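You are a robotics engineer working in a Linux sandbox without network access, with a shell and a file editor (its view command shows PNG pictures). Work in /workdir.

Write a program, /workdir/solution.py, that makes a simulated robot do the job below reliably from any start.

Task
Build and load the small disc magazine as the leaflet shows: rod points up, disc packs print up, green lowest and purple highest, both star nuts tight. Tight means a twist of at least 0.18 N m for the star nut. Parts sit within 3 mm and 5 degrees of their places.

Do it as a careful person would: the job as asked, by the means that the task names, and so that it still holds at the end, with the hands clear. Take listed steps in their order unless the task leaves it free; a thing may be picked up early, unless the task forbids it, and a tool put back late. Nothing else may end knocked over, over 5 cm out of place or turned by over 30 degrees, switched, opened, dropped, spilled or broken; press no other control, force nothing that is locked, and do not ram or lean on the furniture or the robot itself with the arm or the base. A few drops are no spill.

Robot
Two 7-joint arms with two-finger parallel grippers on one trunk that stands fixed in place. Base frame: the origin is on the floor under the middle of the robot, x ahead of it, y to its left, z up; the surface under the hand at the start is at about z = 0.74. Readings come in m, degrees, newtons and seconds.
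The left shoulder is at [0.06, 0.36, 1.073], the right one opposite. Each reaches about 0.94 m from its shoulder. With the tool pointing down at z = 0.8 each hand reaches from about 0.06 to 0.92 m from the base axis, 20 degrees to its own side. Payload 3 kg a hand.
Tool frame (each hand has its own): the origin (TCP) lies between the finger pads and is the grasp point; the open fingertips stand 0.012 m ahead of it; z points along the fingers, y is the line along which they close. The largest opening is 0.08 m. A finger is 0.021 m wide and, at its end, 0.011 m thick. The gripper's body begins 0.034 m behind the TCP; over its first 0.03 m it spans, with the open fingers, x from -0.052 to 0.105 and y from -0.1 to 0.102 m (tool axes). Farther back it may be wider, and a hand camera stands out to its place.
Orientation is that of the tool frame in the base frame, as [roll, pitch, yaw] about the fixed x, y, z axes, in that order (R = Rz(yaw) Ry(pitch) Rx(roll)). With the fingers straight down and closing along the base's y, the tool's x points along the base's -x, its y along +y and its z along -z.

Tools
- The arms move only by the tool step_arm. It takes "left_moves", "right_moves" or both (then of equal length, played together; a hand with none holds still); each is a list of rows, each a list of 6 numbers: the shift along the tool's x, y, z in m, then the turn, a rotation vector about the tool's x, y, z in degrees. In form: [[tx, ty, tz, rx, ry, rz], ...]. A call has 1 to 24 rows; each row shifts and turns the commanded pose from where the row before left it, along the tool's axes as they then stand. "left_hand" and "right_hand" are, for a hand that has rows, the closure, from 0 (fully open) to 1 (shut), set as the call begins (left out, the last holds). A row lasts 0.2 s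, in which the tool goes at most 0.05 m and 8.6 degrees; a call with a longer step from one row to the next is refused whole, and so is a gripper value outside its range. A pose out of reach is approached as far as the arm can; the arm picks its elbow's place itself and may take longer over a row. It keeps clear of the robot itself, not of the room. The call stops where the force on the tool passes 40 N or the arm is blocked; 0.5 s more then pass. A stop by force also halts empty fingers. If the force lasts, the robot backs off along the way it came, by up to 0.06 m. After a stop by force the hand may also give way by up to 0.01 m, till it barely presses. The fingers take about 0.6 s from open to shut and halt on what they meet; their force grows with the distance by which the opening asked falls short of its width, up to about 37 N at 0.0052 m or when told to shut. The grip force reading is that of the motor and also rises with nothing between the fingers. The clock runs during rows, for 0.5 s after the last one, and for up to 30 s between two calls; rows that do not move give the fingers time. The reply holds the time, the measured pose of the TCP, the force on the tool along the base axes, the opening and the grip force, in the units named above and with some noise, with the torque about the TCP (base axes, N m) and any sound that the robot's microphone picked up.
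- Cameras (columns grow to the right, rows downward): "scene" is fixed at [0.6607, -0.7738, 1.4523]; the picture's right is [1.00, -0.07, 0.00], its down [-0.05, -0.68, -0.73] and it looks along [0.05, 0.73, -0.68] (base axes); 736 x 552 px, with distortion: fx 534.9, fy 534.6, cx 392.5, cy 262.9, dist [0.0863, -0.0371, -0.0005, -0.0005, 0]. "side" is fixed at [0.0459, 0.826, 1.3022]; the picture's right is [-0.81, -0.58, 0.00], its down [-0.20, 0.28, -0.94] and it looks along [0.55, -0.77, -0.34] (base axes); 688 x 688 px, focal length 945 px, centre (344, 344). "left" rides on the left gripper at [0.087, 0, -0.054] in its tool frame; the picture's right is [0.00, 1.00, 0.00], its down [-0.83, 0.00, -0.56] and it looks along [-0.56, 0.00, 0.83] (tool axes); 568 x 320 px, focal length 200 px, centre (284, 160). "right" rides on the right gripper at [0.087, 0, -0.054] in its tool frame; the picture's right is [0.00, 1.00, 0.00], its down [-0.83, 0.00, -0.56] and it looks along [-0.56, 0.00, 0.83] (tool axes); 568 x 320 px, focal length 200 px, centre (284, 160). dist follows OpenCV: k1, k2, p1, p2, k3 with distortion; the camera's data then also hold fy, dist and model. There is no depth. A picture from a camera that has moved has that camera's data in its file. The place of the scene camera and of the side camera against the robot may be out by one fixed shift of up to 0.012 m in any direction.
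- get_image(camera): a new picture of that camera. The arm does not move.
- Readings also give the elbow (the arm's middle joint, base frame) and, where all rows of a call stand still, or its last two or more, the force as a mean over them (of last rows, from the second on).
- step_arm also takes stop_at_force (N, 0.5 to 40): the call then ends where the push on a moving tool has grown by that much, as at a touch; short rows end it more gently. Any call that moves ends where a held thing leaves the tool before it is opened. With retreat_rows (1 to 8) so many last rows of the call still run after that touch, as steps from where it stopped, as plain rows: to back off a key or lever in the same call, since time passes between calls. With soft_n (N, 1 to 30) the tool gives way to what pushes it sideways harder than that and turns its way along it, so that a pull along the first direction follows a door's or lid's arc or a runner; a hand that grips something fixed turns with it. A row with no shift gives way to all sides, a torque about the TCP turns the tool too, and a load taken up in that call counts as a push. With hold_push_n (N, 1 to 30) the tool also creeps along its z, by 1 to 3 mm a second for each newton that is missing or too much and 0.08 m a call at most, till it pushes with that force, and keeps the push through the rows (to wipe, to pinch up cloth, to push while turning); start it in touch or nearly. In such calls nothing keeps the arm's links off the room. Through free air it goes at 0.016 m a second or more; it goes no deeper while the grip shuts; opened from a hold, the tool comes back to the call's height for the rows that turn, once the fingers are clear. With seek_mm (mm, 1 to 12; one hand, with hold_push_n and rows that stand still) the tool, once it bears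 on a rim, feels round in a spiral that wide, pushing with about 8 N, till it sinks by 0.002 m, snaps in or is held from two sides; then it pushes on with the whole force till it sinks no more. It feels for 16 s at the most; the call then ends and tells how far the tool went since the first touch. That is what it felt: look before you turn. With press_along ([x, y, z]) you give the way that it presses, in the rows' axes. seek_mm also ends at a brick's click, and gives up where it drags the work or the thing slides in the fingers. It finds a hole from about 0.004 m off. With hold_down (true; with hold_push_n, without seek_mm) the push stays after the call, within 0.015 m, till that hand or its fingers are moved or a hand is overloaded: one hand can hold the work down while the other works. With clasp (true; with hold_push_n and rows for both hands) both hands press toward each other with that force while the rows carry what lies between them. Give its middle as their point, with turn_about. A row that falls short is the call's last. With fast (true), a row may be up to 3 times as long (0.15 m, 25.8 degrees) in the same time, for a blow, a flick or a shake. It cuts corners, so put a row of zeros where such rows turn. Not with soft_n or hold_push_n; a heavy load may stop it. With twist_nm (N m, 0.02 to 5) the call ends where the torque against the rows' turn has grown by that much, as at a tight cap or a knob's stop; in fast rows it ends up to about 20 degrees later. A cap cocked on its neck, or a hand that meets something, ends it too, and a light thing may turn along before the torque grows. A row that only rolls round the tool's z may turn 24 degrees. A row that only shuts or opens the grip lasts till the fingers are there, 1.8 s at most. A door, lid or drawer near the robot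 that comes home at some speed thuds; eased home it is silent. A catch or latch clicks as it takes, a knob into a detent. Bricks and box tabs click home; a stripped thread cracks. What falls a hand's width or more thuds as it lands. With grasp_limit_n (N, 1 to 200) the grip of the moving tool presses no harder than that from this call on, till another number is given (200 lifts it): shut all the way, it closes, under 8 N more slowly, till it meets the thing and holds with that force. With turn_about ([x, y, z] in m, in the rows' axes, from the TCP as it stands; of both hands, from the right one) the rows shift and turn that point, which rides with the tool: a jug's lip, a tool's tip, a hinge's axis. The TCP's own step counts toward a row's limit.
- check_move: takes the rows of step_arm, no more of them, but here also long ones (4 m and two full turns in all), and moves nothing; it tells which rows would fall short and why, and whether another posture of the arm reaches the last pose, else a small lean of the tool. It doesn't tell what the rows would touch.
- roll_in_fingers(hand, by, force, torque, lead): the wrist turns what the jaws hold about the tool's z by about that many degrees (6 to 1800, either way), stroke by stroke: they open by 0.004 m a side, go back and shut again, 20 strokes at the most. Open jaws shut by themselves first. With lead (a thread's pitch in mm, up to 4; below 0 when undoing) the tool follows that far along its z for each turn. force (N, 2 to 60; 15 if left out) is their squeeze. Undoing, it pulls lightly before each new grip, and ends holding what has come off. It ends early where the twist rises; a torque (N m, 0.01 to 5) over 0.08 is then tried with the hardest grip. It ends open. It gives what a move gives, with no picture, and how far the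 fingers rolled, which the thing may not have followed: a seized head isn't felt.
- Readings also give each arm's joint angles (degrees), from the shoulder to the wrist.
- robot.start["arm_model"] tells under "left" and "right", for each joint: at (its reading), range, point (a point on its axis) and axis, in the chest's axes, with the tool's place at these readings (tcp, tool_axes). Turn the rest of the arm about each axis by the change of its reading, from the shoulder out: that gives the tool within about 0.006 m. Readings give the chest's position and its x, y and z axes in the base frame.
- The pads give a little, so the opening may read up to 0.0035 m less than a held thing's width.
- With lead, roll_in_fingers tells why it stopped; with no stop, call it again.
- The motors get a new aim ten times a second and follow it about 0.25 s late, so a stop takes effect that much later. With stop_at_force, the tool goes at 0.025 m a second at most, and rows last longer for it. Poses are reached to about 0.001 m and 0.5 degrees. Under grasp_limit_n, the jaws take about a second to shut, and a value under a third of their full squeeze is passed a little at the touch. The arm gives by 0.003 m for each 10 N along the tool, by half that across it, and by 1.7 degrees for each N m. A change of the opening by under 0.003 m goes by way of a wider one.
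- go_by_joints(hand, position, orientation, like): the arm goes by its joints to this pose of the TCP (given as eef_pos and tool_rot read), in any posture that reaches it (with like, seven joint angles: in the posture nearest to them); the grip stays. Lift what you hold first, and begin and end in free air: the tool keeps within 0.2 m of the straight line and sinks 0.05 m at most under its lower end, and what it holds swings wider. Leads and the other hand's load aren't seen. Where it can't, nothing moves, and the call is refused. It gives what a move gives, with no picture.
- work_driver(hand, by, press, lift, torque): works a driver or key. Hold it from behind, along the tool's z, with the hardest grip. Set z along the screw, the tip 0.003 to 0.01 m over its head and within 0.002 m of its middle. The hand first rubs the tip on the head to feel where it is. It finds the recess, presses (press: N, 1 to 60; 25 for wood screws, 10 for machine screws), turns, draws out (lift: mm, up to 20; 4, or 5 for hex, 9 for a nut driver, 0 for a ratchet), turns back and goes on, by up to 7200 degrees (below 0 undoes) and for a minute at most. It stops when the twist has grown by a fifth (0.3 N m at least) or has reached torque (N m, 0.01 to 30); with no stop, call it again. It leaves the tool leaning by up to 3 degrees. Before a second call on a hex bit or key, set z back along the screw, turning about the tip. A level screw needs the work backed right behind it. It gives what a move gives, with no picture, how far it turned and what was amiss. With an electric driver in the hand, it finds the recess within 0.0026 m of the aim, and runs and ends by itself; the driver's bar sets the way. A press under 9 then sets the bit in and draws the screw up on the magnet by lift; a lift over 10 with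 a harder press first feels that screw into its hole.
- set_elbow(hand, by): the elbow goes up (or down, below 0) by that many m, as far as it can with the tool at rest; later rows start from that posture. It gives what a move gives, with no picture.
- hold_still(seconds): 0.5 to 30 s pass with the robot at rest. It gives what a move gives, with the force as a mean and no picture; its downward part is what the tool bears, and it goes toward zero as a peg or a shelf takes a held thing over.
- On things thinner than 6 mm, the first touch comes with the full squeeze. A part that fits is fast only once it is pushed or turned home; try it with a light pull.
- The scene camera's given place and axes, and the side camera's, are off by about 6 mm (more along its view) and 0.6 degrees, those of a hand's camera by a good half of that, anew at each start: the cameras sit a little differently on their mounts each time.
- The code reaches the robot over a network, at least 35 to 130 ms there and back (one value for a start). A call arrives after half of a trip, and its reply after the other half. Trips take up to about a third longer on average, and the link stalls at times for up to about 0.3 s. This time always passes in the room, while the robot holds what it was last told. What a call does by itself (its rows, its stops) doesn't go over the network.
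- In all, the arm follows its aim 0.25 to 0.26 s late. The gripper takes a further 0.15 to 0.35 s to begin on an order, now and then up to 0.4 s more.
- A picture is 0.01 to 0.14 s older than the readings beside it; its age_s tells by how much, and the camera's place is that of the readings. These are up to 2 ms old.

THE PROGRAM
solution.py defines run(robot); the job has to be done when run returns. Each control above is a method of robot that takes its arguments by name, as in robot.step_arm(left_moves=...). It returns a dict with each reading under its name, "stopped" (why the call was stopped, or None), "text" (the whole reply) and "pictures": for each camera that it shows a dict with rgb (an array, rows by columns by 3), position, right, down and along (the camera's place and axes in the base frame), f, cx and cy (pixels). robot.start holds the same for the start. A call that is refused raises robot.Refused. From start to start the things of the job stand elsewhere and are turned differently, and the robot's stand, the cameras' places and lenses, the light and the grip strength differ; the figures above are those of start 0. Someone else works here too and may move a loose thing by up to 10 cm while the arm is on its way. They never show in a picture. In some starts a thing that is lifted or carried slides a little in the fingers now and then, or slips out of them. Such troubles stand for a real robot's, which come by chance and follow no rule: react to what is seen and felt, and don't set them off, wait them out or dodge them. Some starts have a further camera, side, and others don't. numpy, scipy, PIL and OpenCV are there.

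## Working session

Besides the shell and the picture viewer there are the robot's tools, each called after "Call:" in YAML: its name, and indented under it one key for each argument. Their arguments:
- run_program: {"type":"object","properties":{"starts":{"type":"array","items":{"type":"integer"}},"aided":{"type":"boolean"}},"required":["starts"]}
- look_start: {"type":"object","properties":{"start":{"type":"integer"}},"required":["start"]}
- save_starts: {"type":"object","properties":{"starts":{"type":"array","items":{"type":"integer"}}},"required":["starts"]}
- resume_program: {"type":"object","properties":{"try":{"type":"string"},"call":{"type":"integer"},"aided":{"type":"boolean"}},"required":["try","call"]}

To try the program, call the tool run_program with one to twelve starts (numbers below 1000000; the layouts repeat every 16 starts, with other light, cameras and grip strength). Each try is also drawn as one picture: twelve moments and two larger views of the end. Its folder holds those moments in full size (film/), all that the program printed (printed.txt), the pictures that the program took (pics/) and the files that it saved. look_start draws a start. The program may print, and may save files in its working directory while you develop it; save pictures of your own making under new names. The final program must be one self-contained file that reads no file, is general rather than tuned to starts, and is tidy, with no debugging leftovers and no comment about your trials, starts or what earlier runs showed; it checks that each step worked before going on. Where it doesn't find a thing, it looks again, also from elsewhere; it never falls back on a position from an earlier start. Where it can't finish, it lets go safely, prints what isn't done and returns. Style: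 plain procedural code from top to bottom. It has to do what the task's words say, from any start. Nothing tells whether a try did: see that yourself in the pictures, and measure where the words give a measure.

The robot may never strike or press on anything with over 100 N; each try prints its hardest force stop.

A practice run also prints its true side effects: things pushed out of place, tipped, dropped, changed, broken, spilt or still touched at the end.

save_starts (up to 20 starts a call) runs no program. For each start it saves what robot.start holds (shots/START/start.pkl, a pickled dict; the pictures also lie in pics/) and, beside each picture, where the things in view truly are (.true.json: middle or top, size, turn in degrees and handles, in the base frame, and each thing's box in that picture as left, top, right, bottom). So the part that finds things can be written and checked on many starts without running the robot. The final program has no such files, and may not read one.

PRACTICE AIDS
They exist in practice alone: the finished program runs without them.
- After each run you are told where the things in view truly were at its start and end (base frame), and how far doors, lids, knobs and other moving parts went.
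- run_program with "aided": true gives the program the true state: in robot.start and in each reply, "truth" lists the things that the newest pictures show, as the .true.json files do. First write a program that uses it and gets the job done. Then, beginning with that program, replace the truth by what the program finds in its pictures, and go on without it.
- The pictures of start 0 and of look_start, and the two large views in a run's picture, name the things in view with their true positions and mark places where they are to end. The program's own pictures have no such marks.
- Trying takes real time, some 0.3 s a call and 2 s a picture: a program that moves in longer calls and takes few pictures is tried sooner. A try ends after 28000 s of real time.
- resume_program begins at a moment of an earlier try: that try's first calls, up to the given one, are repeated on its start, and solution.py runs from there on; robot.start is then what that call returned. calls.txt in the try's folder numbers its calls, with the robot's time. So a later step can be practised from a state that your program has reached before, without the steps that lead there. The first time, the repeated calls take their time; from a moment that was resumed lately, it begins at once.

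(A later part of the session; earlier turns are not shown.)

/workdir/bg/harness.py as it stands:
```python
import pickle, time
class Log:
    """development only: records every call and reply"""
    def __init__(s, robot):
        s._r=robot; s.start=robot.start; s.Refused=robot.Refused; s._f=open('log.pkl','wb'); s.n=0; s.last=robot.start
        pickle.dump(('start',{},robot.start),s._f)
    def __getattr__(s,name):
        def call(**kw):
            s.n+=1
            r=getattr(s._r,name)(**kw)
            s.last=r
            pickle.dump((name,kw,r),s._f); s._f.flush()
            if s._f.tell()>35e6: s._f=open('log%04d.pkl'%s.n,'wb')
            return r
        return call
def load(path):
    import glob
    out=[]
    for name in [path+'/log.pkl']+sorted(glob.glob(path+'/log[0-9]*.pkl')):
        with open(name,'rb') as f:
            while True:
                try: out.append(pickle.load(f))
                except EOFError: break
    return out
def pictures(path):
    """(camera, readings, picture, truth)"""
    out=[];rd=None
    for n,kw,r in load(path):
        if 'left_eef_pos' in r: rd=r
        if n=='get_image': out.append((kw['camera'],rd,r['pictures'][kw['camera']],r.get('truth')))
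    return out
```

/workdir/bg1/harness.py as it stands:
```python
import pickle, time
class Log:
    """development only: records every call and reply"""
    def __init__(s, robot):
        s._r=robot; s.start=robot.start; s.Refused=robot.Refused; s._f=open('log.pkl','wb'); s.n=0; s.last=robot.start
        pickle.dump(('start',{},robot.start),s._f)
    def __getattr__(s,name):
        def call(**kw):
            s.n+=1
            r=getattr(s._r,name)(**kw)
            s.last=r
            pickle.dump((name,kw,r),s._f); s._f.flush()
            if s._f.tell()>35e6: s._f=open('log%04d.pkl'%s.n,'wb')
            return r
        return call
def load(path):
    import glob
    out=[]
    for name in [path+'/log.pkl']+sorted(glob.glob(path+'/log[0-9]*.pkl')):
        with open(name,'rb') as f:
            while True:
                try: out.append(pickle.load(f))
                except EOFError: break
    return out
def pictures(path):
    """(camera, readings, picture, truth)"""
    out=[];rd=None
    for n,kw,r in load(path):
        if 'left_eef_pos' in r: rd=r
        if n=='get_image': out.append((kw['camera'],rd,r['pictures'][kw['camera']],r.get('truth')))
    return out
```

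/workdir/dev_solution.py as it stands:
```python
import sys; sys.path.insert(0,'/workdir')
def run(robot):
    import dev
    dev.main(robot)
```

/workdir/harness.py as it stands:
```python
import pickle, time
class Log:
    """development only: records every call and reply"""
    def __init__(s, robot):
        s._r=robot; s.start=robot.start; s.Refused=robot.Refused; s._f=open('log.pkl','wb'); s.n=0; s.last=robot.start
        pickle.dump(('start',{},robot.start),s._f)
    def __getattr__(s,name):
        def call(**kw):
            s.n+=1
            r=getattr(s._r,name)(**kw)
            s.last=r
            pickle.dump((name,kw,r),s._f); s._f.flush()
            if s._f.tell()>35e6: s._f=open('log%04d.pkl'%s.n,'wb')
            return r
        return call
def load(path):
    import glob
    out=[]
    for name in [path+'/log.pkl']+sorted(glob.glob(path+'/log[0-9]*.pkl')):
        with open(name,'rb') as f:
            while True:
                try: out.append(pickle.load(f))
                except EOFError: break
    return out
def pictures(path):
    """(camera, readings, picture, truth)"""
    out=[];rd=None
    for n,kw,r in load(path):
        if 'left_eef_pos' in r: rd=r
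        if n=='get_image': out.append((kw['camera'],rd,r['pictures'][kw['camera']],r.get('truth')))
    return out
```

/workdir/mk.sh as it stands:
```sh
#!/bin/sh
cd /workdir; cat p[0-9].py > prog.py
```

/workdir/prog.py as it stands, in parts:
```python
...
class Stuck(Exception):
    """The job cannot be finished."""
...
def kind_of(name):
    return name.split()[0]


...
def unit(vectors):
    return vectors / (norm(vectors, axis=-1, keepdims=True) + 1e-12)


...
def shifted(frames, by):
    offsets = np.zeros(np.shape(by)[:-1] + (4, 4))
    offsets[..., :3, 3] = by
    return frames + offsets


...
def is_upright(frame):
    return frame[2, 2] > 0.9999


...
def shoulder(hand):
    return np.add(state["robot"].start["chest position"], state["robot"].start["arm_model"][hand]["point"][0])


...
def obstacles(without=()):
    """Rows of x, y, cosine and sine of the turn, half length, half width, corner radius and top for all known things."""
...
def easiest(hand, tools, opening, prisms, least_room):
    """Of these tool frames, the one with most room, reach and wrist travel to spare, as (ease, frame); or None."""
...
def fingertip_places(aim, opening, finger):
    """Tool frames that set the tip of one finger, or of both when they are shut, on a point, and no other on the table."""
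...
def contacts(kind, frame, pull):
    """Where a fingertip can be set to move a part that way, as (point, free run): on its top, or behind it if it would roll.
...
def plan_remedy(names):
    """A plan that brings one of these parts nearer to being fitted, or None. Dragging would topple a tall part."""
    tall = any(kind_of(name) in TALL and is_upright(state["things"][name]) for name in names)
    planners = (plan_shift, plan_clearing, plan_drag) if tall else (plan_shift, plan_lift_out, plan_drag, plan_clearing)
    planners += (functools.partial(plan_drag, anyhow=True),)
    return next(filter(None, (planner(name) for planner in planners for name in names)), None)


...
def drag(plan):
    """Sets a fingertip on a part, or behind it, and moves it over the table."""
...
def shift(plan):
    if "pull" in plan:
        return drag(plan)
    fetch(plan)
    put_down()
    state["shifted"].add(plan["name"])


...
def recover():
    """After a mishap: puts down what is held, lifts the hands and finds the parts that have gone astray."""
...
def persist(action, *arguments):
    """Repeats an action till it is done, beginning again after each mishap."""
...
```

```bash
cd /workdir && cat p6.py; cat dev.py
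```

```text
# ---------------------------------------------------------------- taking a part and putting it down

def grasp(hand, name, frame, width):
    """Shuts the fingers on a part that is at that frame, and checks by their opening that they hold it."""
    held = squared(inv(tool_of(hand)) @ frame)
    set_jaws(hand, 0)
    print("DBG grip", name, hand, reading(hand, "width"), (held[:3, 3] * 1000).round(1), reading(hand, "contact_force"))
    if abs(reading(hand, "width") - width + 0.0012) > 0.0035:
        set_jaws(hand, width + 2 * GAP)
        raise Mishap("The fingers did not get hold of the %s." % name)
    state["things"].pop(name, None)
    state["in block"].discard(name)
    state["held"] = {"hand": hand, "name": name, "frame": held, "width": reading(hand, "width"), "opening": width + 2 * GAP}


def take(plan):
    """Measures the part from above and again from close by, and grips it as planned.
    The pose counts as failed till the part is held, so that after a mishap the hand comes from another side."""
    name, hand, opening = plan["name"], plan["hand"], plan["opening"]
    print("DBG plan", name, hand, round(plan["ease"], 2), as_poses(hand, plan["take"]).round(3), as_poses(hand, plan["put"]).round(3), "handover" in plan, "t", state["reading"]["time"])
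    planned = state["things"][name]
    grip = inv(planned) @ plan["take"]
    over = 0.035 * unit(UP - plan["take"][:3, 1] * plan["take"][2, 1])
    state["failed"].append(plan["take"])
    measure(name, look_from(hand, at_height(plan["take"], max(TRAVEL_HEIGHT, plan["take"][2, 3] + 0.05))))
    if norm((state["things"][name] - planned)[:2, 3]) > 0.004:
        state["failed"].pop()
        raise Mishap("The %s lies a little off." % name)
    set_jaws(hand, opening)
    approach(hand, shifted(state["things"][name] @ grip, over), opening, obstacles([name]), 0)
    measure(name, look(hand))
    tool = state["things"][name] @ grip
    settle(hand, shifted(tool, over), tolerance=0.0008)
    if feel_to(hand, tool, 5) and norm((tool - tool_of(hand))[:3, 3]) > 0.003:
        raise Mishap("The fingers met something on their way to the %s." % name)
    settle(hand, tool, tolerance=0.0005)
    grasp(hand, name, state["things"][name], opening - 2 * GAP)
    state["failed"].pop()


def hand_over(giver, taker, grip, width):
    """Passes the held part to the other hand."""
    held = state["held"]
    hand, other = held["hand"], OTHER[held["hand"]]
    park(other)
    tools = meeting_place(hand, {hand: giver, other: taker}, {hand: held["opening"], other: width + 2 * GAP})
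    print("DBG meet", tools[hand][:3, 3].round(2))
    carry(tools[hand])
    settle(hand, at_height(tools[hand], tool_of(hand)[2, 3]), tolerance=0.001)
    part = tool_of(hand) @ held["frame"]
    tool = min(part @ turn("z", np.array([-90, 90])) @ grip, key=lambda tool: norm(tool - tools[other]))
    move(other, at_height(tool @ upright(0, 0, -0.12), 1.02), rest=0, **{other + "_hand": 1 - (width + 2 * GAP) / OPEN})
    move(other, tool @ upright(0, 0, -0.12), 0.025)
    try:
        move(other, tool @ upright(0, 0, -0.04), 0.015)
        settle(other, tool @ upright(0, 0, -0.04), tolerance=0.0008)
        if feel_to(other, tool, 5):
            raise Mishap("The hands did not meet as planned.")
        settle(other, tool, tolerance=0.0005)
        grasp(other, held["name"], part, width)
        set_jaws(hand, held["opening"])
        other = hand
    finally:
        move(other, tool_of(other) @ upright(0, 0, -0.12), 0.01)
    park(hand)


def fetch(plan):
    take(plan)
    if "handover" in plan:
        hand_over(*plan["handover"])
    carry(plan["put"])


def let_go(frame):
    held, state["held"] = state["held"], None
    note(held["name"], frame)
    set_jaws(held["hand"], held["opening"])
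    rise(held["hand"])


def put_down():
    """Lowers the held part till the table bears it, and lets go."""
    held = state["held"]
    hand, kind = held["hand"], kind_of(held["name"])
    drop = carried(tool_of(hand) @ held["frame"], skin(kind))[:, 2].min() - TABLE
    feel_to(hand, shifted(tool_of(hand), -(drop + 0.025) * UP), 3, 0.003)
    let_go(at_rest(kind, tool_of(hand) @ held["frame"]))
    if not is_upright(state["things"][held["name"]]):
        state["missing"][held["name"]] = state["things"].pop(held["name"])


def put_aside():
    """Sets the held part down on a free place of the table, upright if the grip allows."""
    held = state["held"]
    park(OTHER[held["hand"]])
    for lift, pitch in itertools.product((0, 0.008, 0.02), (0, 90, -90, 180)):
        goals = shifted(lying_goals(held["name"], turn("x", pitch)), lift * UP)
        put = len(goals) and easiest(held["hand"], goals @ inv(held["frame"]), held["opening"], obstacles(), 0.001)
        if put:
            carry(put[1])
            break
    put_down()


def drag(plan):
    """Sets a fingertip on a part, or behind it, and moves it over the table."""
    name, hand, tool = plan["name"], plan["hand"], plan["take"]
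    print("DBG drag", name, hand, as_poses(hand, tool).round(3), plan["pull"].round(3), plan["opening"], plan["on top"])
    state["failed"].append(tool)
    measure(name, look_from(hand, at_height(tool, TRAVEL_HEIGHT)))
    set_jaws(hand, plan["opening"])
    approach(hand, tool, plan["opening"], obstacles([name]), 0.03)
    settle(hand, shifted(tool, 0.03 * UP), tolerance=0.001)
    if feel_to(hand, shifted(tool, -0.005 * plan["on top"] * UP), 2.5, 0.003) != plan["on top"]:
        give_up_place(name)
    state["dragged"].append((name, (state["things"][name] @ middle_of(kind_of(name)))[:3, 3]))
    state["missing"][name] = shifted(state["things"].pop(name), plan["pull"])
    if plan["on top"]:
        feel_to(hand, shifted(tool_of(hand), -0.0015 * UP), 8)
    print("DBG pressing", reading(hand, "contact_force"), (tool_of(hand) - tool)[:3, 3].round(4))
    follow(hand, line(hand, shifted(tool_of(hand), plan["pull"])), 0.003, stop_at_force=8)
    print("DBG dragged", reading(hand, "contact_force"), (tool_of(hand) - tool)[:3, 3].round(4), state["reading"]["stopped"])


def shift(plan):
    if "pull" in plan:
        return drag(plan)
    fetch(plan)
    put_down()
    state["shifted"].add(plan["name"])


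# ---------------------------------------------------------------- fitting the parts

LEAST_TWIST, FIRM_TWIST = 0.22, 0.35


def insert(put, place):
    """Lowers the held part into its seat, feeling round for the way where it bears on a rim.
    A pack has play between the rods, so it is centred just over its seat and not pressed down."""
    held = state["held"]
    hand, kind, frame = held["hand"], kind_of(held["name"]), held["frame"]
    seated, loose, guided, entry = SEATING[kind]
    seat = seats(kind, hand)[place]
    yaw = heading(put @ frame) - heading(seat)
    tool = seat @ turn("z", yaw if is_round(kind) else 180 * round(yaw / 180)) @ inv(frame)
    prisms, lowest = obstacles(), 0.002 if kind in PACKS else -0.02
    while room(hand, shifted(tool, lowest * UP), held["opening"], prisms) < 0.0005 and lowest < loose - seated + 0.001:
        lowest += 0.001
    move(hand, at_height(tool, tool_of(hand)[2, 3]), 0.02)
    across = tool[:3, 1]
    for count in range(16):
        aside = np.sqrt(count) * (np.cross(across, UP) * np.cos(2.4 * count) * (0.0005 + 0.00003 * count) + across * np.sin(2.4 * count) * 0.0004)
        for level in tool[2, 3] + np.array([entry - seated + 0.003, lowest]):
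            settle(hand, at_height(shifted(tool, aside), tool_of(hand)[2, 3]), frame[:3, 3])
            if tool_of(hand)[2, 3] > level and feel_to(hand, at_height(tool_of(hand), level), 5, 0.003):
                break
        print("DBG lower", held["name"], count, (((tool_of(hand) @ frame) - seat)[:3, 3] * 1000).round(1), "lowest", round(lowest * 1000, 1), reading(hand, "contact_force"))
        if (tool_of(hand) @ frame)[2, 3] < TABLE + guided:
            if kind in PACKS:
                settle(hand, at_height(tool, tool_of(hand)[2, 3]), frame[:3, 3])
            return
        move(hand, shifted(tool_of(hand), 0.004 * UP), 0.01)
    state["failed"].append(put)
    raise Mishap("The %s does not go in." % held["name"])


def tighten(hand):
    """Turns a seated nut on with the hardest grip, till it resists well or slips in the fingers. Gives the twist reached."""
    opening, twists = reading(hand, "width"), [0, 0]
    if HANDS[hand] * (reading(hand, "joint angles")[6] - MID_WRIST) < 0:
        move(hand, tool_of(hand) @ turn("z", -60))
    set_jaws(hand, 0)
    while len(twists) < 22 and np.mean(twists[-3:]) < FIRM_TWIST:
        twists.append(call("step_arm", **{hand + "_moves": [[0, 0, 0, 0, 0, 3]]})[hand + "_torque"][2])
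    print("DBG twists", hand, twists[2:], reading(hand, "grasp_force"), reading(hand, "contact_force"))
    set_jaws(hand, opening)
    return np.convolve(twists, np.ones(3) / 3).max()


def screw_down(seat):
    """Rolls the held nut down its post, and tightens it."""
    held, state["held"] = state["held"], None
    state["missing"][held["name"]] = seat
    for _ in range(6):
        text = call("roll_in_fingers", hand=held["hand"], by=1800, force=15, torque=0.25, lead=1.0)["text"]
        print("DBG roll", [line for line in text.split("\n") if not line.startswith(("left", "right", "chest"))], round((tool_of(held["hand"]) @ held["frame"] - seat)[2, 3] * 1000, 1))
        if "rose to the torque" in text and tighten(held["hand"]) > LEAST_TWIST:
            note(held["name"], state["missing"].pop(held["name"]))
            return rise(held["hand"])
    raise Mishap("The %s does not get tight." % held["name"])


def install(plan):
    """Fits a part as planned, and checks in a picture that it sits in its place. A nut may be on its post already."""
    name, kind = plan["name"], kind_of(plan["name"])
    posts = [place for place, seat in seats(kind).items() if kind == "nut" and norm((state["things"][name] - seat)[:3, 3] * (1, 1, 0.3)) < 0.003]
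    place = (posts or list(seats(kind)))[0]
    if posts:
        take(plan)
    else:
        fetch(plan)
        insert(plan["put"], place)
    hand = state["held"]["hand"]
    seat = seats(kind, hand)[place]
    if kind == "nut":
        screw_down(seat)
    else:
        let_go(seat)
    support = matches(name, seat, look(hand), 2)[-1]
    print("DBG seated", name, round(support, 2))
    if support < 0.33:
        give_up_place(name)
    state["fitted"][name] = kind, place


def recover():
    """After a mishap: puts down what is held, lifts the hands and finds the parts that have gone astray."""
    if state["held"]:
        put_aside()
    for hand in HANDS:
        rise(hand)
    for name in list(state["missing"]):
        kind, frame = kind_of(name), search(name)
        del state["missing"][name]
        note(name, frame)
        if kind == "rod" and norm(frame - block_hole(name)) < 0.003:
            state["in block"].add(name)
        for place, seat in seats(kind).items() if kind not in ("block", "nut") else ():
            if is_upright(frame) and norm((frame - seat)[:3, 3]) < 0.003:
                state["fitted"][name] = kind, place


def plan_ahead(last_chance):
    """A plan that shifts a part that the growing magazine would put out of reach, or None."""
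    base = state["things"]["base"]
    built = {rod: base @ upright(*hole, SEATING["rod"][0]) for rod, hole in zip(BLOCK_HOLES, ROD_HOLES)}
    for name in (*PACKS, "ring", "nut 1", "nut 2"):
        if name not in state["fitted"] and name not in state["shifted"]:
            later = dict(built, ring=base @ upright(0, 0, SEATING["ring"][0])) if kind_of(name) == "nut" else built
            fitting = plan_with(later, plan_fit, name)
            if fitting is None or fitting["ease"] < 1.2:
                plan = plan_shift(name) or (fitting is None and (last_chance or kind_of(name) != "nut") and plan_drag(name))
                if plan:
                    return plan
    return None


def do_step(step):
    """Does the next thing that a step of the leaflet needs. True once the step is done."""
    recover()
    if len(state["fitted"]) > step:
        return True
    plan = step in (STEPS.index("rod"), STEPS.index("ring")) and plan_ahead(STEPS[step] == "ring")
    if plan:
        shift(plan)
        return False
    names = [name for name in state["things"] if kind_of(name) == STEPS[step] and name not in state["fitted"]]
    names = [name for name in names if name not in state["in block"] and not stands_on_table(state["things"][name])] or names
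    plans = list(filter(None, map(plan_fit, names)))
    if plans:
        install(max(plans, key=lambda plan: plan["ease"]))
        return True
    plan = plan_remedy(names)
    if plan is None:
        raise Stuck("There is no way to take the %s." % STEPS[step])
    shift(plan)
    return False


def persist(action, *arguments):
    """Repeats an action till it is done, beginning again after each mishap."""
    for _ in range(20):
        try:
            if action(*arguments):
                return
        except Mishap as mishap:
            print(mishap)
    raise Stuck("Too many tries went wrong.")


def clear_hands():
    if state["held"]:
        put_aside()
    for hand in HANDS:
        park(hand)
    return True


def run(robot):
    state.clear()
    state.update({"robot": robot, "reading": robot.start, "bases": {}, "fitted": {}, "missing": {}, "held": None,
                  "in block": set(BLOCK_HOLES), "shifted": set(), "failed": [], "dragged": []})
    try:
        persist(find_everything)
        for step in range(len(STEPS)):
            persist(do_step, step)
        print("The magazine is built and loaded.")
    except (Stuck, robot.Refused) as problem:
        print(problem, "Not fitted: %s." % ", ".join(STEPS[len(state["fitted"]):]))
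    try:
        persist(clear_hands)
    except (Stuck, robot.Refused) as problem:
        print(problem, "The hands could not be cleared.")
"""development driver: logging, injected drops, experiments"""
import sys,os,json,pickle,time,traceback
os.environ['OMP_NUM_THREADS']='1'
import numpy as np
from harness import Log
np.set_printoptions(suppress=True,linewidth=200)
NAME={'cylinder':'lift cylinder','plate':'lift plate','green':'fine disc pack','red':'medium disc pack','purple':'coarse disc pack','ring':'ring plate','nut':'star nut','block':'rod block','rod':'guide rod'}
class Dropper(Log):
    def __init__(s,robot,P,seed,chance,wild,kinds):
        Log.__init__(s,robot);s.P=P;s.rng=np.random.default_rng(seed);s.chance=chance;s.wild=wild;s.kinds=kinds;s.seen=None;s.count=None;s.done=set();s.truth=None
    def get_image(s,**kw):
        r=Log.__getattr__(s,'get_image')(**kw)
        if r.get('truth'):s.truth=r['truth']
        return r
    def step_arm(s,**kw):
        P=s.P;raw=Log.__getattr__(s,'step_arm');held=P.state['held']
        if held is not s.seen:
            s.seen=held;s.count=None
            if held and held['name'] not in s.done and P.kind_of(held['name']) in s.kinds:
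                s.done.add(held['name'])
                if s.rng.random()<s.chance:s.count=int(s.rng.integers(3,30))
        key=held and held['hand']+'_moves'
        if held and s.count is not None and key in kw and held['hand']+'_hand' not in kw:
            rows=kw[key];h=held['hand']
            if 'stop_at_force' in kw:s.count=1
            if s.count>len(rows):s.count-=len(rows)
            else:
                raw(**dict(kw,**{key:rows[:s.count]}));rest=rows[s.count:];s.count=None;wild=s.rng.random()<s.wild and 'stop_at_force' not in kw and P.kind_of(held['name'])!='rod'
                if wild:
                    up=P.tool_of(h)[2,:3];raw(**{key:[[*(up*.02).tolist(),0,0,0]]*int(s.rng.integers(3,5))})
                    a=float(s.rng.choice([-1,1])*s.rng.uniform(3,7));raw(**{key:[[0,0,0,0,a,0]]*7})
                more=[] if wild or 'stop_at_force' in kw else rest[:4];P.print('DBG DROP at',(P.tool_of(h)@held['frame'])[:3,3].round(3),(P.tool_of(h)@held['frame'])[:2,2].round(2),len(more))
                raw(**{key:more or [[0.]*6],h+'_hand':max(0.,1-(held['width']+.004)/.08)});raw(**{key:[[0.]*6]*2})
                r=raw(**{key:[[0.]*6],h+'_hand':1.});P.print('DBG INJECT',held['name'],'wild' if wild else '',r[h+'_eef_pos'],r[h+'_width'])
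                return r
        return raw(**kw)
def truth_of(robot,name,near=None):
    T=[t for t in robot.truth or [] if t['name']==NAME[name.split()[0]]]
    if near is not None and T:T=[min(T,key=lambda t:np.linalg.norm(np.array(t['centre'])-near))]
    return [{k:t[k] for k in t if k in('centre','tilt','yaw','foot_top_z')} for t in T]
def main(robot):
    import importlib,cv2,prog as P
    importlib.reload(P);cv2.setNumThreads(1)
    start=int(os.getcwd().split('start')[-1]) if 'start' in os.getcwd() else 0
    modes=json.load(open('/workdir/modes.json'));mode=modes.get(str(start),modes['default'])
    robot=Dropper(robot,P,start,mode.get('chance',0),mode.get('wild',0),mode.get('kinds',list(NAME)));t0=time.time();f=open('dbg.txt','w')
    def p(*a):
        print('[%d]'%robot.n,*a,file=f,flush=True)
        if not str(a[0]).startswith('DBG'):print(str(a[0])[:150],*a[1:])
    P.print=p
    def snap(tag):
        pickle.dump({k:v for k,v in P.state.items() if k not in('robot','reading')},open('%s_%d.pkl'%(tag,robot.n),'wb'))
    search0,around0,step0=P.search,P.views_around,P.do_step
    def search(name):
        F=search0(name);m=(F@P.middle_of(P.kind_of(name)))[:3,3]
        p('DBG FOUND',name,m.round(4),'tilt',round(float(np.degrees(np.arccos(np.clip(F[2,2],-1,1)))),1),'truth',truth_of(robot,name,m));return F
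    def around(hand,place):
        v=around0(hand,place)
        if P.state['missing']:snap('views')
        return v
    def step(k):
        snap('step');return step0(k)
    P.search,P.views_around,P.do_step=search,around,step
    try:
        if 'exp' in mode:importlib.import_module(mode['exp']).go(P,robot,mode,p)
        else:P.run(robot)
    except Exception:
        p('ERROR',traceback.format_exc()[-900:])
    p('DBG real time',round(time.time()-t0),'cwd',os.getcwd())
```

```bash
cd /workdir && cat moved.py; cat far.py; cat far2.py; cat far3.py
```

```text
import sys,numpy as np
from harness import load
for p in sys.argv[1:]:
    L=load(p); seen={}; rd=None; grips=[]
    for i,(n,kw,r) in enumerate(L):
        if 'left_eef_pos' in r: rd=r
        if n=='step_arm':
            for h in ('left','right'):
                if kw.get(h+'_hand')==1.0: grips.append(np.array(rd[h+'_eef_pos'][:2]))
        if (n=='get_image' or i==0) and r.get('truth'):
            for t in r['truth']:
                if 'guide' in t['name'] or 'worn' in t['name'] or 'vane' in t['name']: continue
                c=np.array(t['centre']); l=seen.setdefault(t['name'],[])
                if c[2]>0.766 and 'cyl' not in t['name'] or c[2]>0.768 or abs(c[1])>0.6: continue
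                if not any(np.linalg.norm(c-o)<0.004 for o in l):
                    if i>30 and l:
                        o=min(l,key=lambda o:np.linalg.norm(c-o))
                        if not any(np.linalg.norm(g-q[:2])<0.03 for g in grips for q in l if np.linalg.norm(q-o)<1e-9): print(p[5:],i,t['name'],o,'->',c,'left',rd['left_eef_pos'],'right',rd['right_eef_pos'])
                    l.append(c)
from up import *
import time
S0=pickle.load(open('shots/0/start.pkl','rb'))
state.update(pickle.load(open('/tmp/s223.pkl','rb')));state['robot']=types.SimpleNamespace(start=S0)
prog.print=lambda *a:None
if __name__=='__main__':
    print(shoulder('right'),np.interp([-.3,-.25,-.2,-.15,-.1,0],MAP_Y[0],state['far edge']))
    sh=shoulder('right');d=unit(np.array([.988,-.211])-sh[:2])
    for name in ('red','nut 1','ring'):
        keep=state['things'][name];state['things'].pop('red',None)
        for r in (.9,.91,.92,.93,.94,.95):
            state['things'][name]=upright(*(sh[:2]+r*d),TABLE,10)
            t=time.time();p=plan_remedy([name])
            print(name,r,p and (p['name'],p['hand'],p['opening'],as_poses(p['hand'],p['take']).round(3),p.get('pull')),round(time.time()-t,1),flush=True)
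            if not p:break
        state['things'][name]=keep
from far import *
sh=shoulder('right');d=unit(np.array([.988,-.211])-sh[:2]);del state['things']['red'];P=obstacles()
def places(aim,opening,finger,L,st=4,ys=10):
    leans=[(x,y,0) for x in range(-L,L+1,st) for y in range(-L,L+1,st) if np.hypot(x,y)<=L]
    tools=(rotated(leans)[:,None]@turn("z",np.arange(0,360,ys))@DOWN).reshape(-1,4,4)
    corners=carried(tools,finger_corners(opening)[finger] if opening else np.vstack(finger_corners(0)))
    low=np.exp((corners[...,2:].min(1,keepdims=True)-corners[...,2:])/0.002)
    tools=shifted(tools,aim-np.c_[np.sum(low*corners,1)[:,:2]/low.sum(1),corners[...,2].min(1)])
    return tools[carried(tools,np.vstack(finger_corners(opening)))[...,2].min(1)>TABLE+0.0025]
for h in (.009,.015,.017,.036):
  for L in (52,60,68):
    aim=np.r_[sh[:2]+.91*d,TABLE+h]
    for op,fi in ((0,0),(.08,0)):
        T=places(aim,op,fi,L);sp=spare_reach('right',T);wb=wrist_bend('right',T)
        for i in np.argsort(-sp):
            if wb[i]>.05 and room('right',T[i],op,P)>.002:
                print(h,L,op,'max r %.3f'%(.91+sp[i]/.94),as_poses('right',T[i])[3:].round(0),round(wb[i],2));break
from far import *
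sh=shoulder('right');del state['things']['red'];P=obstacles()
def places(aim,opening,finger,L,st,ys):
    leans=[(x,y,0) for x in range(-L,L+1,st) for y in range(-L,L+1,st)]
    tools=(rotated(leans)[:,None]@turn("z",np.arange(0,360,ys))@DOWN).reshape(-1,4,4)
    corners=carried(tools,finger_corners(opening)[finger] if opening else np.vstack(finger_corners(0)))
    low=np.exp((corners[...,2:].min(1,keepdims=True)-corners[...,2:])/0.002)
    tools=shifted(tools,aim-np.c_[np.sum(low*corners,1)[:,:2]/low.sum(1),corners[...,2].min(1)])
    return tools[carried(tools,np.vstack(finger_corners(opening)))[...,2].min(1)>TABLE+0.0025]
for L,st,ys in ((49,7,15),(48,6,10),(50,5,15),(50,5,10),(48,4,15)):
    out=[];t=time.time()
    for b in (-5,0,4,9,14,18):
        aim=np.r_[sh[:2]+.91*np.array([np.cos(np.radians(b)),np.sin(np.radians(b))]),TABLE+.015]
        T=np.concatenate([places(aim,.08,f,L,st,ys) for f in (0,1)]);po=as_poses('right',T)
        ok=(norm(po[:,3:5],axis=1)<52)&(wrist_bend('right',T)>.05)&(np.abs(-(po[:,5]-bearing('right',po))-MID_WRIST)<145)
        out.append(round(.91+spare_reach('right',T)[ok].max()/.94,3))
    t=time.time();easiest('right',places(np.array([.7,-.25,.755]),.08,0,L,st,ys),.08,P,.002)
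    print(L,st,ys,np.array(out),round(time.time()-t,2))
```

```bash
cd /workdir && cat p1.py
```

```text
"""Builds and loads the small disc magazine: lift cylinder, lift plate, four guide rods,
the green, red and purple disc packs, the ring plate and two star nuts."""
import functools
import itertools

import cv2
import numpy as np
from numpy.linalg import inv, norm
from scipy.ndimage import map_coordinates
from scipy.spatial.transform import Rotation

# ---------------------------------------------------------------- the robot

HANDS = {"left": 1, "right": -1}
OTHER = {"left": "right", "right": "left"}
UPPER_ARM, LOWER_ARM, ARM, WRIST_OFFSET, HAND_LENGTH = 0.327, 0.393, 0.716, 0.088, 0.207
MID_WRIST = -45
OPEN = 0.08
STILL = [0.0] * 6
UP = np.array([0, 0, 1.0])
DOWN = np.diag([-1.0, 1, -1, 1])

# ---------------------------------------------------------------- the parts

TABLE = 0.74
ROD_HOLES = [(x, y) for x in (0.018, -0.018) for y in (0.0255, -0.0255)]
POSTS = [(0, -0.052), (0, 0.052)]
ROD_TAPER = (0.096, 0.106), (1, 0.4)
BLOCK_HOLES = {"rod 1": -0.069, "rod 2": -0.023, "rod 3": 0.023, "rod 4": 0.069}
PACKS = ("green", "red", "purple")
LOOSE = ("block", "ring", *PACKS, "plate", "cylinder", "nut 1", "nut 2")
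STEPS = ("cylinder", "plate", "rod", "rod", "rod", "rod", *PACKS, "ring", "nut", "nut")

# How the colour changes across an outline, from outside to inside; ANY takes every change.
LIGHT, DARK, ANY = (0.4, 0.4, 0.4), (-0.4, -0.4, -0.4), (0, 0, 0)
PALE, BLUE, YELLOW, GREEN, RED, PURPLE = (-0.3, 0, 1), (-1, 0, 1), (1, 0, -1), (-1, 1, 0), (1, -1, 0), (0, -1, 1)

# Each part is a list of upright prisms: x, y, half length, half width, corner radius, foot, top, edge colour.
# A prism without height is an outline on a face that looks up, or on the underside; one without a colour is not looked for.
SHAPES = {
    "base": [(0, 0, 0.0497, 0.0897, 0.004, 0.0005, 0.007, DARK), (0, 0, 0.0341, 0.0662, 0.004, 0.0272, 0.0272, LIGHT),
             (0, 0, 0.0341, 0.0662, 0.004, 0.007, 0.0272, None), (0, 0, 0.0133, 0.0133, 0.0133, 0.0265, 0.0265, DARK)]
            + [(x, y, 0.0054, 0.0054, 0.0054, 0.0267, 0.0267, DARK) for x, y in ROD_HOLES]
            + [(x, y, 0.007, 0.007, 0.007, 0.07, 0.105, ANY) for x, y in POSTS]
            + [(x, y, 0.0027, 0.0027, 0.0027, 0.105, 0.1205, ANY) for x, y in POSTS],
    "block": [(0, 0, 0.095, 0.03, 0.004, 0.0274, 0.0274, PALE), (0, 0, 0.095, 0.03, 0.004, 0, 0.0274, None)],
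    "rod": [(0, 0, 0.005, 0.005, 0.005, 0, 0.106, ANY)],
    "cylinder": [(0, 0, 0.0125, 0.0125, 0.0125, 0.001, 0.034, BLUE), (0, 0, 0.0089, 0.0089, 0.0089, 0.0355, 0.0355, YELLOW),
                 (0, 0, 0.004, 0.004, 0.004, 0.037, 0.049, None)],
    "plate": [(0, 0, 0.0245, 0.0245, 0.0245, 0.0128, 0.0128, PALE), (0, 0, 0.0048, 0.0048, 0.0048, 0.0134, 0.0134, DARK),
              (0, 0, 0.0245, 0.0245, 0.0245, 0, 0.0134, None)],
    "green": [(0, 0, 0.0246, 0.0246, 0.0246, 0.0006, 0.0143, GREEN)],
    "red": [(0, 0, 0.0246, 0.0246, 0.0246, 0.0006, 0.0143, RED)],
    "purple": [(0, 0, 0.0246, 0.0246, 0.0246, 0.0006, 0.0143, PURPLE)],
    "ring": [(0, 0, 0.0286, 0.0656, 0.008, 0, 0.0091, DARK)],
    "nut": [(0, 0, 0.0135, 0.0135, 0.0135, 0.0065, 0.0172, RED), (0, 0, 0.0032, 0.0032, 0.0032, 0.0172, 0.0172, DARK),
            (0, 0, 0.0095, 0.0095, 0.0095, 0, 0.0065, None), (0, 0, 0.0032, 0.0032, 0.0032, 0, 0, DARK)],
}

# Colours as log(red / green) and log(blue / green), taken against the wood of the table.
HUES = {"wood": (0, 0), "grey": (-0.15, 0.29), "blue": (-0.32, 0.78), "green": (-0.68, -0.04),
        "red": (0.75, 0.24), "purple": (0.16, 0.83), "orange": (0.48, -0.34)}

state = {}


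class Mishap(Exception):
    """A step went wrong and is to be begun again."""


class Stuck(Exception):
    """The job cannot be finished."""


def call(name, **arguments):
    reply = getattr(state["robot"], name)(**arguments)
    if "left_eef_pos" in reply:
        state["reading"] = reply
    return reply


def reading(hand, name):
    return state["reading"][hand + "_" + name]


def kind_of(name):
    return name.split()[0]


# ---------------------------------------------------------------- geometry
# Frames are 4 x 4 matrices, or stacks of them. A part's origin is the middle of its underside.

def unit(vectors):
    return vectors / (norm(vectors, axis=-1, keepdims=True) + 1e-12)


def rotated(vectors):
    """Frames at the origin, turned by rotation vectors in degrees."""
    vectors = np.array(vectors, float)
    frames = np.tile(np.eye(4), vectors.shape[:-1] + (1, 1))
    frames[..., :3, :3] = Rotation.from_rotvec(vectors.reshape(-1, 3), degrees=True).as_matrix().reshape(vectors.shape + (3,))
    return frames


def turn(axis, degrees):
    return rotated(np.multiply.outer(degrees, np.eye(3)["xyz".index(axis)]))


def shifted(frames, by):
    offsets = np.zeros(np.shape(by)[:-1] + (4, 4))
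    offsets[..., :3, 3] = by
    return frames + offsets


def upright(x, y, z=0.0, yaw=0.0):
    return shifted(turn("z", yaw), (x, y, z))


def at_height(frame, z):
    return shifted(frame, (z - frame[2, 3]) * UP)


def heading(frames):
    return np.degrees(np.arctan2(frames[..., 1, 0], frames[..., 0, 0]))


def is_upright(frame):
    return frame[2, 2] > 0.9999


def carried(frames, points):
    return np.asarray(points) @ np.swapaxes(frames[..., :3, :3], -1, -2) + frames[..., None, :3, 3]


def outside(x, y, half_x, half_y, radius):
    """Signed distance from the outline of a rounded rectangle."""
    x, y = np.abs(x) - half_x + radius, np.abs(y) - half_y + radius
    return np.hypot(np.maximum(x, 0), np.maximum(y, 0)) + np.minimum(np.maximum(x, y), 0) - radius


@functools.cache
def rim(half_x, half_y, radius):
    """Points and outward normals along a rounded rectangle."""
    angles = np.linspace(0, 2 * np.pi, int(18 + 1000 * radius), endpoint=False)
    normals = np.c_[np.cos(angles), np.sin(angles)]
    if radius == half_x == half_y:
        return normals * radius, normals
    points, normals = [], []
    for side in (-1, 1):
        points += [(side * half_x, y) for y in np.linspace(-1, 1, int(600 * half_y)) * (half_y - radius)]
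        normals += [(side, 0)] * (len(points) - len(normals))
        points += [(x, side * half_y) for x in np.linspace(-1, 1, int(600 * half_x)) * (half_x - radius)]
        normals += [(0, side)] * (len(points) - len(normals))
    return np.array(points), np.array(normals, float)


@functools.cache
def skin(kind):
    """Points on the sides of a loose part."""
    points = []
    for _, _, half_x, half_y, radius, foot, top, _ in SHAPES[kind]:
        around = rim(half_x, half_y, radius)[0]
        if top > foot:
            points += [(*point, z) for index, z in enumerate(np.linspace(foot, top, int((top - foot) / 0.007) + 2))
                       for point in around[index % 4::4]]
    return np.array(points)


def tool_of(hand):
    angles = Rotation.from_euler("xyz", reading(hand, "tool_rot"), degrees=True)
    return shifted(rotated(angles.as_rotvec(degrees=True)), reading(hand, "eef_pos"))


def shoulder(hand):
    return np.add(state["robot"].start["chest position"], state["robot"].start["arm_model"][hand]["point"][0])


def bearing(hand, places):
    away = np.asarray(places)[..., :2] - shoulder(hand)[:2]
    return np.degrees(np.arctan2(away[..., 1], away[..., 0]))


def as_poses(hand, tools, last_joint=MID_WRIST):
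    """Tool frames as x, y, z, lean about x and y, and yaw on the turn that puts the last joint nearest to that angle."""
    axis = tools[..., :3, 2]
    lean = unit(np.cross(axis, UP)) * np.degrees(np.arccos(np.clip(-axis[..., 2:], -1, 1)))
    middle = bearing(hand, tools[..., :3, 3]) + HANDS[hand] * last_joint
    yaw = middle + (heading(rotated(-lean) @ tools @ DOWN) - middle + 180) % 360 - 180
    return np.concatenate([tools[..., :3, 3], lean[..., :2], yaw[..., None]], -1)


def as_tools(poses):
    poses = np.asarray(poses, float)
    return shifted(rotated(poses[..., 3:] * (1, 1, 0)) @ turn("z", poses[..., 5]) @ DOWN, poses[..., :3])


def wrist(hand, tools):
    axis = tools[..., :3, 2]
    flange = tools[..., :3, 3] - HAND_LENGTH * axis
    return flange - WRIST_OFFSET * unit(np.cross(axis, np.cross(flange - shoulder(hand), axis)))


def spare_reach(hand, tools):
    return ARM - norm(wrist(hand, tools) - shoulder(hand), axis=-1)


def wrist_bend(hand, tools):
    """The sine of the angle by which the tool points below the forearm, when the elbow is up."""
    away = wrist(hand, tools) - shoulder(hand)
    span = norm(away, axis=-1, keepdims=True)
    dip = np.arccos(np.minimum((LOWER_ARM ** 2 + span ** 2 - UPPER_ARM ** 2) / (2 * LOWER_ARM * span), 1)) + np.radians(12)
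    over = np.cos(dip) * unit(np.cross(np.cross(away, UP), away)) + np.sin(dip) * away / span
    return -np.sum(over * tools[..., :3, 2], -1)


def within_reach(hand, tools, spare):
    """The tool frames, drawn in toward the shoulder where the arm is too short for them."""
    inward = unit((shoulder(hand) - tools[..., :3, 3]) * (1, 1, 0))
    for _ in range(3):
        tools = shifted(tools, inward * np.maximum(spare - spare_reach(hand, tools), 0)[..., None])
    return tools


# ---------------------------------------------------------------- pictures

def finger_corners(width):
    return [np.array([(x, side * (width / 2 + out), z) for x in (-0.0105, 0.0105)
                      for out, z in ((0, 0.012), (0.011, 0.012), (0, -0.034), (0.026, -0.034))]) for side in (-1, 1)]


def lens(view):
    """Place, axes and zoom of a view's camera, corrected by what is known of its mount."""
    mount = state["mounts"].get(view["hand"], np.zeros(7))
    return (view["position"] + view["axes"] @ mount[:3],
            view["axes"] @ Rotation.from_rotvec(mount[3:6]).as_matrix(), 1 + mount[6])


def project(view, points):
    eye, axes, zoom = lens(view)
    local = (points - eye) @ axes
    flat = local[..., :2] / np.maximum(local[..., 2:], 1e-3)
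    square = np.minimum(np.sum(flat ** 2, -1, keepdims=True), 1)
    return view["centre"] + zoom * view["focal"] * flat * (1 + view["dist"][0] * square + view["dist"][1] * square ** 2)


def sample(image, pixels, method=cv2.INTER_LINEAR):
    return cv2.remap(image, np.float32(np.clip(pixels, -9, 9999)), None, method)


def paint(mask, view, points, margin):
    """Clears the part of a picture's mask that the hull of the points covers, with a margin in pixels."""
    hull = cv2.convexHull(np.int32(np.clip(project(view, points), -9999, 9999) + 0.5))
    cv2.fillPoly(mask, [hull], 0)
    cv2.polylines(mask, [hull], True, 0, 2 * margin)


def as_view(hand, picture):
    rgb = np.float32(picture["rgb"])
    logs = np.log(rgb + 8)
    hue = (logs[..., [0, 2]] - logs[..., 1:2]).reshape(-1, 2)
    warm = (np.abs(hue[:, 0] - 0.18) < 0.17) & (np.abs(hue[:, 1] + 0.36) < 0.2)
    view = {"hand": hand, "maps": {}, "rgb": cv2.GaussianBlur(rgb, (0, 0), 0.7), "position": np.array(picture["position"]),
            "axes": Rotation.from_matrix(np.c_[picture["right"], picture["down"], picture["along"]]).as_matrix(),
            "focal": np.array([picture["f"], picture.get("fy", picture["f"])]), "dist": picture.get("dist", (0, 0)),
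            "centre": np.array([picture["cx"], picture["cy"]]) - 0.5, "clear": np.zeros(rgb.shape[:2], np.float32),
            "wood": np.median(logs.reshape(-1, 3)[warm] if warm.any() else logs.reshape(-1, 3), axis=0)}
    view["clear"][2:-20, 2:-2] = 1
    for corners in finger_corners(reading(hand, "width")):
        paint(view["clear"], view, carried(tool_of(hand), corners), 3 if hand in state["mounts"] else 15)
    return view


def look(hand):
    return as_view(hand, call("get_image", camera=hand)["pictures"][hand])


def colour_masks(view, rgb):
    """One mask for each colour, from pixels of that view."""
    logs = np.log(rgb + 8) - view["wood"]
    hue = logs[..., [0, 2]] - logs[..., 1:2]
    nearest = np.argmin([np.sum((hue - colour) ** 2, -1) for colour in HUES.values()], axis=0)
    black = (logs.mean(-1) < -0.75) & (nearest < 2)
    return dict({name: ~black & (nearest == index) for index, name in enumerate(HUES)}, black=black)


# ---------------------------------------------------------------- finding upright parts roughly, by colour and size

CELL = 0.003
MAP_X, MAP_Y = np.meshgrid(np.arange(0.42, 1.12, CELL), np.arange(-0.78, 0.78, CELL), indexing="ij")

# For each part: its colour, the height at which that is mapped, the turns to try and the least score.
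SEARCH = {"base": ("black", 0.007, range(-90, 90, 6), 0.45), "block": ("grey", 0.02, range(0, 180, 6), 0.5),
          "ring": ("black", 0.007, range(0, 180, 6), 0.5), "plate": ("grey", 0.011, [0], 0.55),
          "cylinder": ("blue", 0.02, [0], 0.2), "nut": ("orange", 0.013, [0], 0.35),
          **{colour: (colour, 0.011, [0], 0.35) for colour in PACKS}}


def colour_maps(view, height):
    """The view as seen from straight above at that height over the table, as one mask for each colour."""
    pixels = project(view, np.dstack([MAP_X, MAP_Y, np.full_like(MAP_X, TABLE + height)]))
    clear = sample(view["clear"], pixels) > 0.5
    return {name: np.float32(clear & mask) for name, mask in colour_masks(view, sample(view["rgb"], pixels)).items()}


def stencils(kind, yaw):
    """Weights that score a part's colour against its surroundings, and the band around the part."""
    size = SHAPES[kind][0][2:5]
    cells = int((np.hypot(*size[:2]) + 0.016) / CELL)
    across, along = np.mgrid[-cells:cells + 1, -cells:cells + 1] * CELL
    x, y = np.moveaxis(np.dstack([across, along]) @ turn("z", yaw)[:2, :2], -1, 0)
    edge = outside(x, y, *size)
    body, band = edge < -0.001, (edge > 0.004) & (edge < 0.016)
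    core = {"base": outside(x, y, 0.0343, 0.0663, 0), "ring": np.hypot(x, y) - 0.021}.get(kind)
    if core is None:
        weights = body / body.sum() - band / band.sum()
    else:
        body, hole = body & (core > 0.002), core < -0.005
        weights = body / body.sum() - 0.6 * band / band.sum() - 0.6 * hole / hole.sum()
    return np.float32(weights), np.float32(band / band.sum())


def candidates(kind, view):
    """The likeliest places of a part on the table in one view, as (score, frame)."""
    colour, height, yaws, least = SEARCH[kind]
    if height not in view["maps"]:
        view["maps"][height] = colour_maps(view, height)
    maps = view["maps"][height]
    scores = np.array([cv2.filter2D(maps[colour], -1, stencils(kind, yaw)[0], borderType=cv2.BORDER_CONSTANT) for yaw in yaws])
    best, found = scores.max(0), []
    for _ in range(8):
        cell = np.unravel_index(best.argmax(), best.shape)
        if best[cell] < least:
            break
        yaw = yaws[scores[:, cell[0], cell[1]].argmax()]
        band = stencils(kind, yaw)[1]
        wood = np.sum(band * cv2.getRectSubPix(maps["wood"], band.shape, (float(cell[1]), float(cell[0]))))
        if wood > 0.2:
            found.append((best[cell] + 0.2 * wood, upright(MAP_X[cell], MAP_Y[cell], TABLE, yaw)))
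        best[np.hypot(MAP_X - MAP_X[cell], MAP_Y - MAP_Y[cell]) < 1.7 * max(SHAPES[kind][0][2:4])] = 0
    return found
```

```bash
cd /workdir && cat > exp9.py <<'EOF'
"""a flat part is pushed to the very end of reach, and fetched back"""
import numpy as np,dev,itertools
def go(P,robot,mode,p):
    S=P.state;S.clear();S.update({"robot": robot, "reading": robot.start, "bases": {}, "fitted": {}, "missing": {}, "held": None,"in block": set(P.BLOCK_HOLES), "shifted": set(), "failed": [],"dragged":[]})
    P.persist(P.find_everything)
    def far(F):return min((np.linalg.norm(F[:2,3]-P.shoulder(h)[:2]),h) for h in P.HANDS)
    def push(name):
        P.recover();F=S['things'][name];r,h=far(F);p('push',name,round(r,3),F[:3,3].round(3))
        if r>mode['r']-.003:return True
        k=P.kind_of(name);d=np.r_[P.unit(F[:2,3]-P.shoulder(h)[:2]),0];prisms=P.obstacles([name])
        aim=P.contacts(k,F,d)[-1][0]
        for L in np.arange(min(mode['r']-r,.08),.002,-.002):
            for op,fi in ((0,0),(P.OPEN,0),(P.OPEN,1)):
                e=P.easiest(h,P.fingertip_places(aim+L*d,op,fi),op,prisms,.002)
                if e:
                    P.drag({"name":name,"hand":h,"opening":op,"take":P.shifted(e[1],-L*d),"pull":L*d,"on top":True});return False
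        return True
    def back(name):
        P.recover();F=S['things'][name];p('back',name,round(far(F)[0],3),F[:3,3].round(3),'upright',P.is_upright(F))
        if far(F)[0]<.8:return True
        plan=P.plan_remedy([name])
        if plan is None:raise P.Stuck('no remedy')
        p('remedy',plan['name'],[x for x in('pull','handover') if x in plan]);P.shift(plan);return False
    for name in mode['names']:
        try:
            S['failed'].clear();S['dragged'].clear();P.persist(push,name);S['failed'].clear();S['dragged'].clear();P.persist(back,name)
        except P.Stuck as e:
            p('LOST',name,e)
            if S['held'] or S['missing']:return
EOF
python - <<'EOF'
import json,glob,numpy as np
for s in range(16):
    f=glob.glob('/workdir/shots/%d/**/*scene*.true.json'%s,recursive=True)
    if not f: continue
    T=json.load(open(f[0]))
    T=T if isinstance(T,list) else T.get('things',T)
    out=[]
    for t in T:
        c=np.array(t.get('centre',t.get('middle',[0,0,0])))
        r=min(np.hypot(c[0]-.06,c[1]-y) for y in(.36,-.36))
        if r>.76 and c[2]<.8 and c[2]>.7:out.append('%s %.3f (%.2f,%.2f)'%(t['name'],r,c[0],c[1]))
    print(s,out)
EOF
```

```text
0 ['star nut 0.860 (0.87,-0.06)', 'rod block 0.794 (0.84,0.19)']
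1 ['lift cylinder 0.802 (0.84,0.16)', 'lift plate 0.841 (0.90,0.30)', 'ring plate 0.817 (0.82,-0.06)', 'star nut 0.859 (0.89,0.15)']
2 ['coarse disc pack 0.810 (0.86,-0.24)']
3 ['coarse disc pack 0.796 (0.85,-0.46)', 'ring plate 0.837 (0.86,-0.13)', 'rod block 0.764 (0.81,0.21)']
4 ['lift plate 0.825 (0.81,0.01)', 'ring plate 0.768 (0.81,-0.18)', 'star nut 0.881 (0.90,0.09)', 'star nut 0.789 (0.80,0.08)']
5 ['coarse disc pack 0.819 (0.82,-0.06)', 'star nut 0.762 (0.80,-0.16)', 'rod block 0.793 (0.85,0.31)']
6 ['star nut 0.782 (0.81,-0.14)', 'rod block 0.813 (0.85,0.16)']
7 ['lift cylinder 0.791 (0.80,-0.07)', 'medium disc pack 0.779 (0.84,-0.34)', 'rod block 0.814 (0.83,0.10)']
8 ['coarse disc pack 0.829 (0.89,-0.41)', 'ring plate 0.797 (0.83,-0.15)', 'star nut 0.846 (0.85,0.06)']
9 ['ring plate 0.821 (0.86,-0.17)', 'star nut 0.834 (0.89,-0.41)']
10 ['lift cylinder 0.816 (0.86,0.23)', 'star nut 0.797 (0.85,-0.24)']
11 ['fine disc pack 0.802 (0.86,-0.33)', 'ring plate 0.863 (0.89,-0.11)', 'star nut 0.805 (0.81,0.06)', 'star nut 0.872 (0.88,0.06)']
12 ['lift plate 0.793 (0.83,0.18)', 'star nut 0.801 (0.85,-0.23)']
13 ['fine disc pack 0.878 (0.91,-0.15)', 'star nut 0.875 (0.87,0.04)', 'vane block 0.817 (0.64,0.94)']
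14 ['medium disc pack 0.821 (0.81,0.03)', 'star nut 0.802 (0.82,-0.10)']
15 ['lift cylinder 0.884 (0.94,0.30)', 'medium disc pack 0.882 (0.93,-0.23)', 'star nut 0.821 (0.81,0.03)']
```

```bash
cd /workdir && python - <<'EOF'
import json
m=json.load(open('modes.json'))
m['13']={"exp":"exp9","r":0.922,"names":["green"]}
m['15']={"exp":"exp9","r":0.925,"names":["red"]}
m['4']={"exp":"exp9","r":0.915,"names":["nut 1","nut 2"]}
m['11']={"exp":"exp9","r":0.935,"names":["ring"]}
m['1']={"exp":"exp9","r":0.92,"names":["plate"]}
m['8']={"exp":"exp9","r":0.92,"names":["purple"]}
json.dump(m,open('modes.json','w'))
EOF
./mk.sh; cp dev_solution.py solution.py
```

```text
(no output)
```

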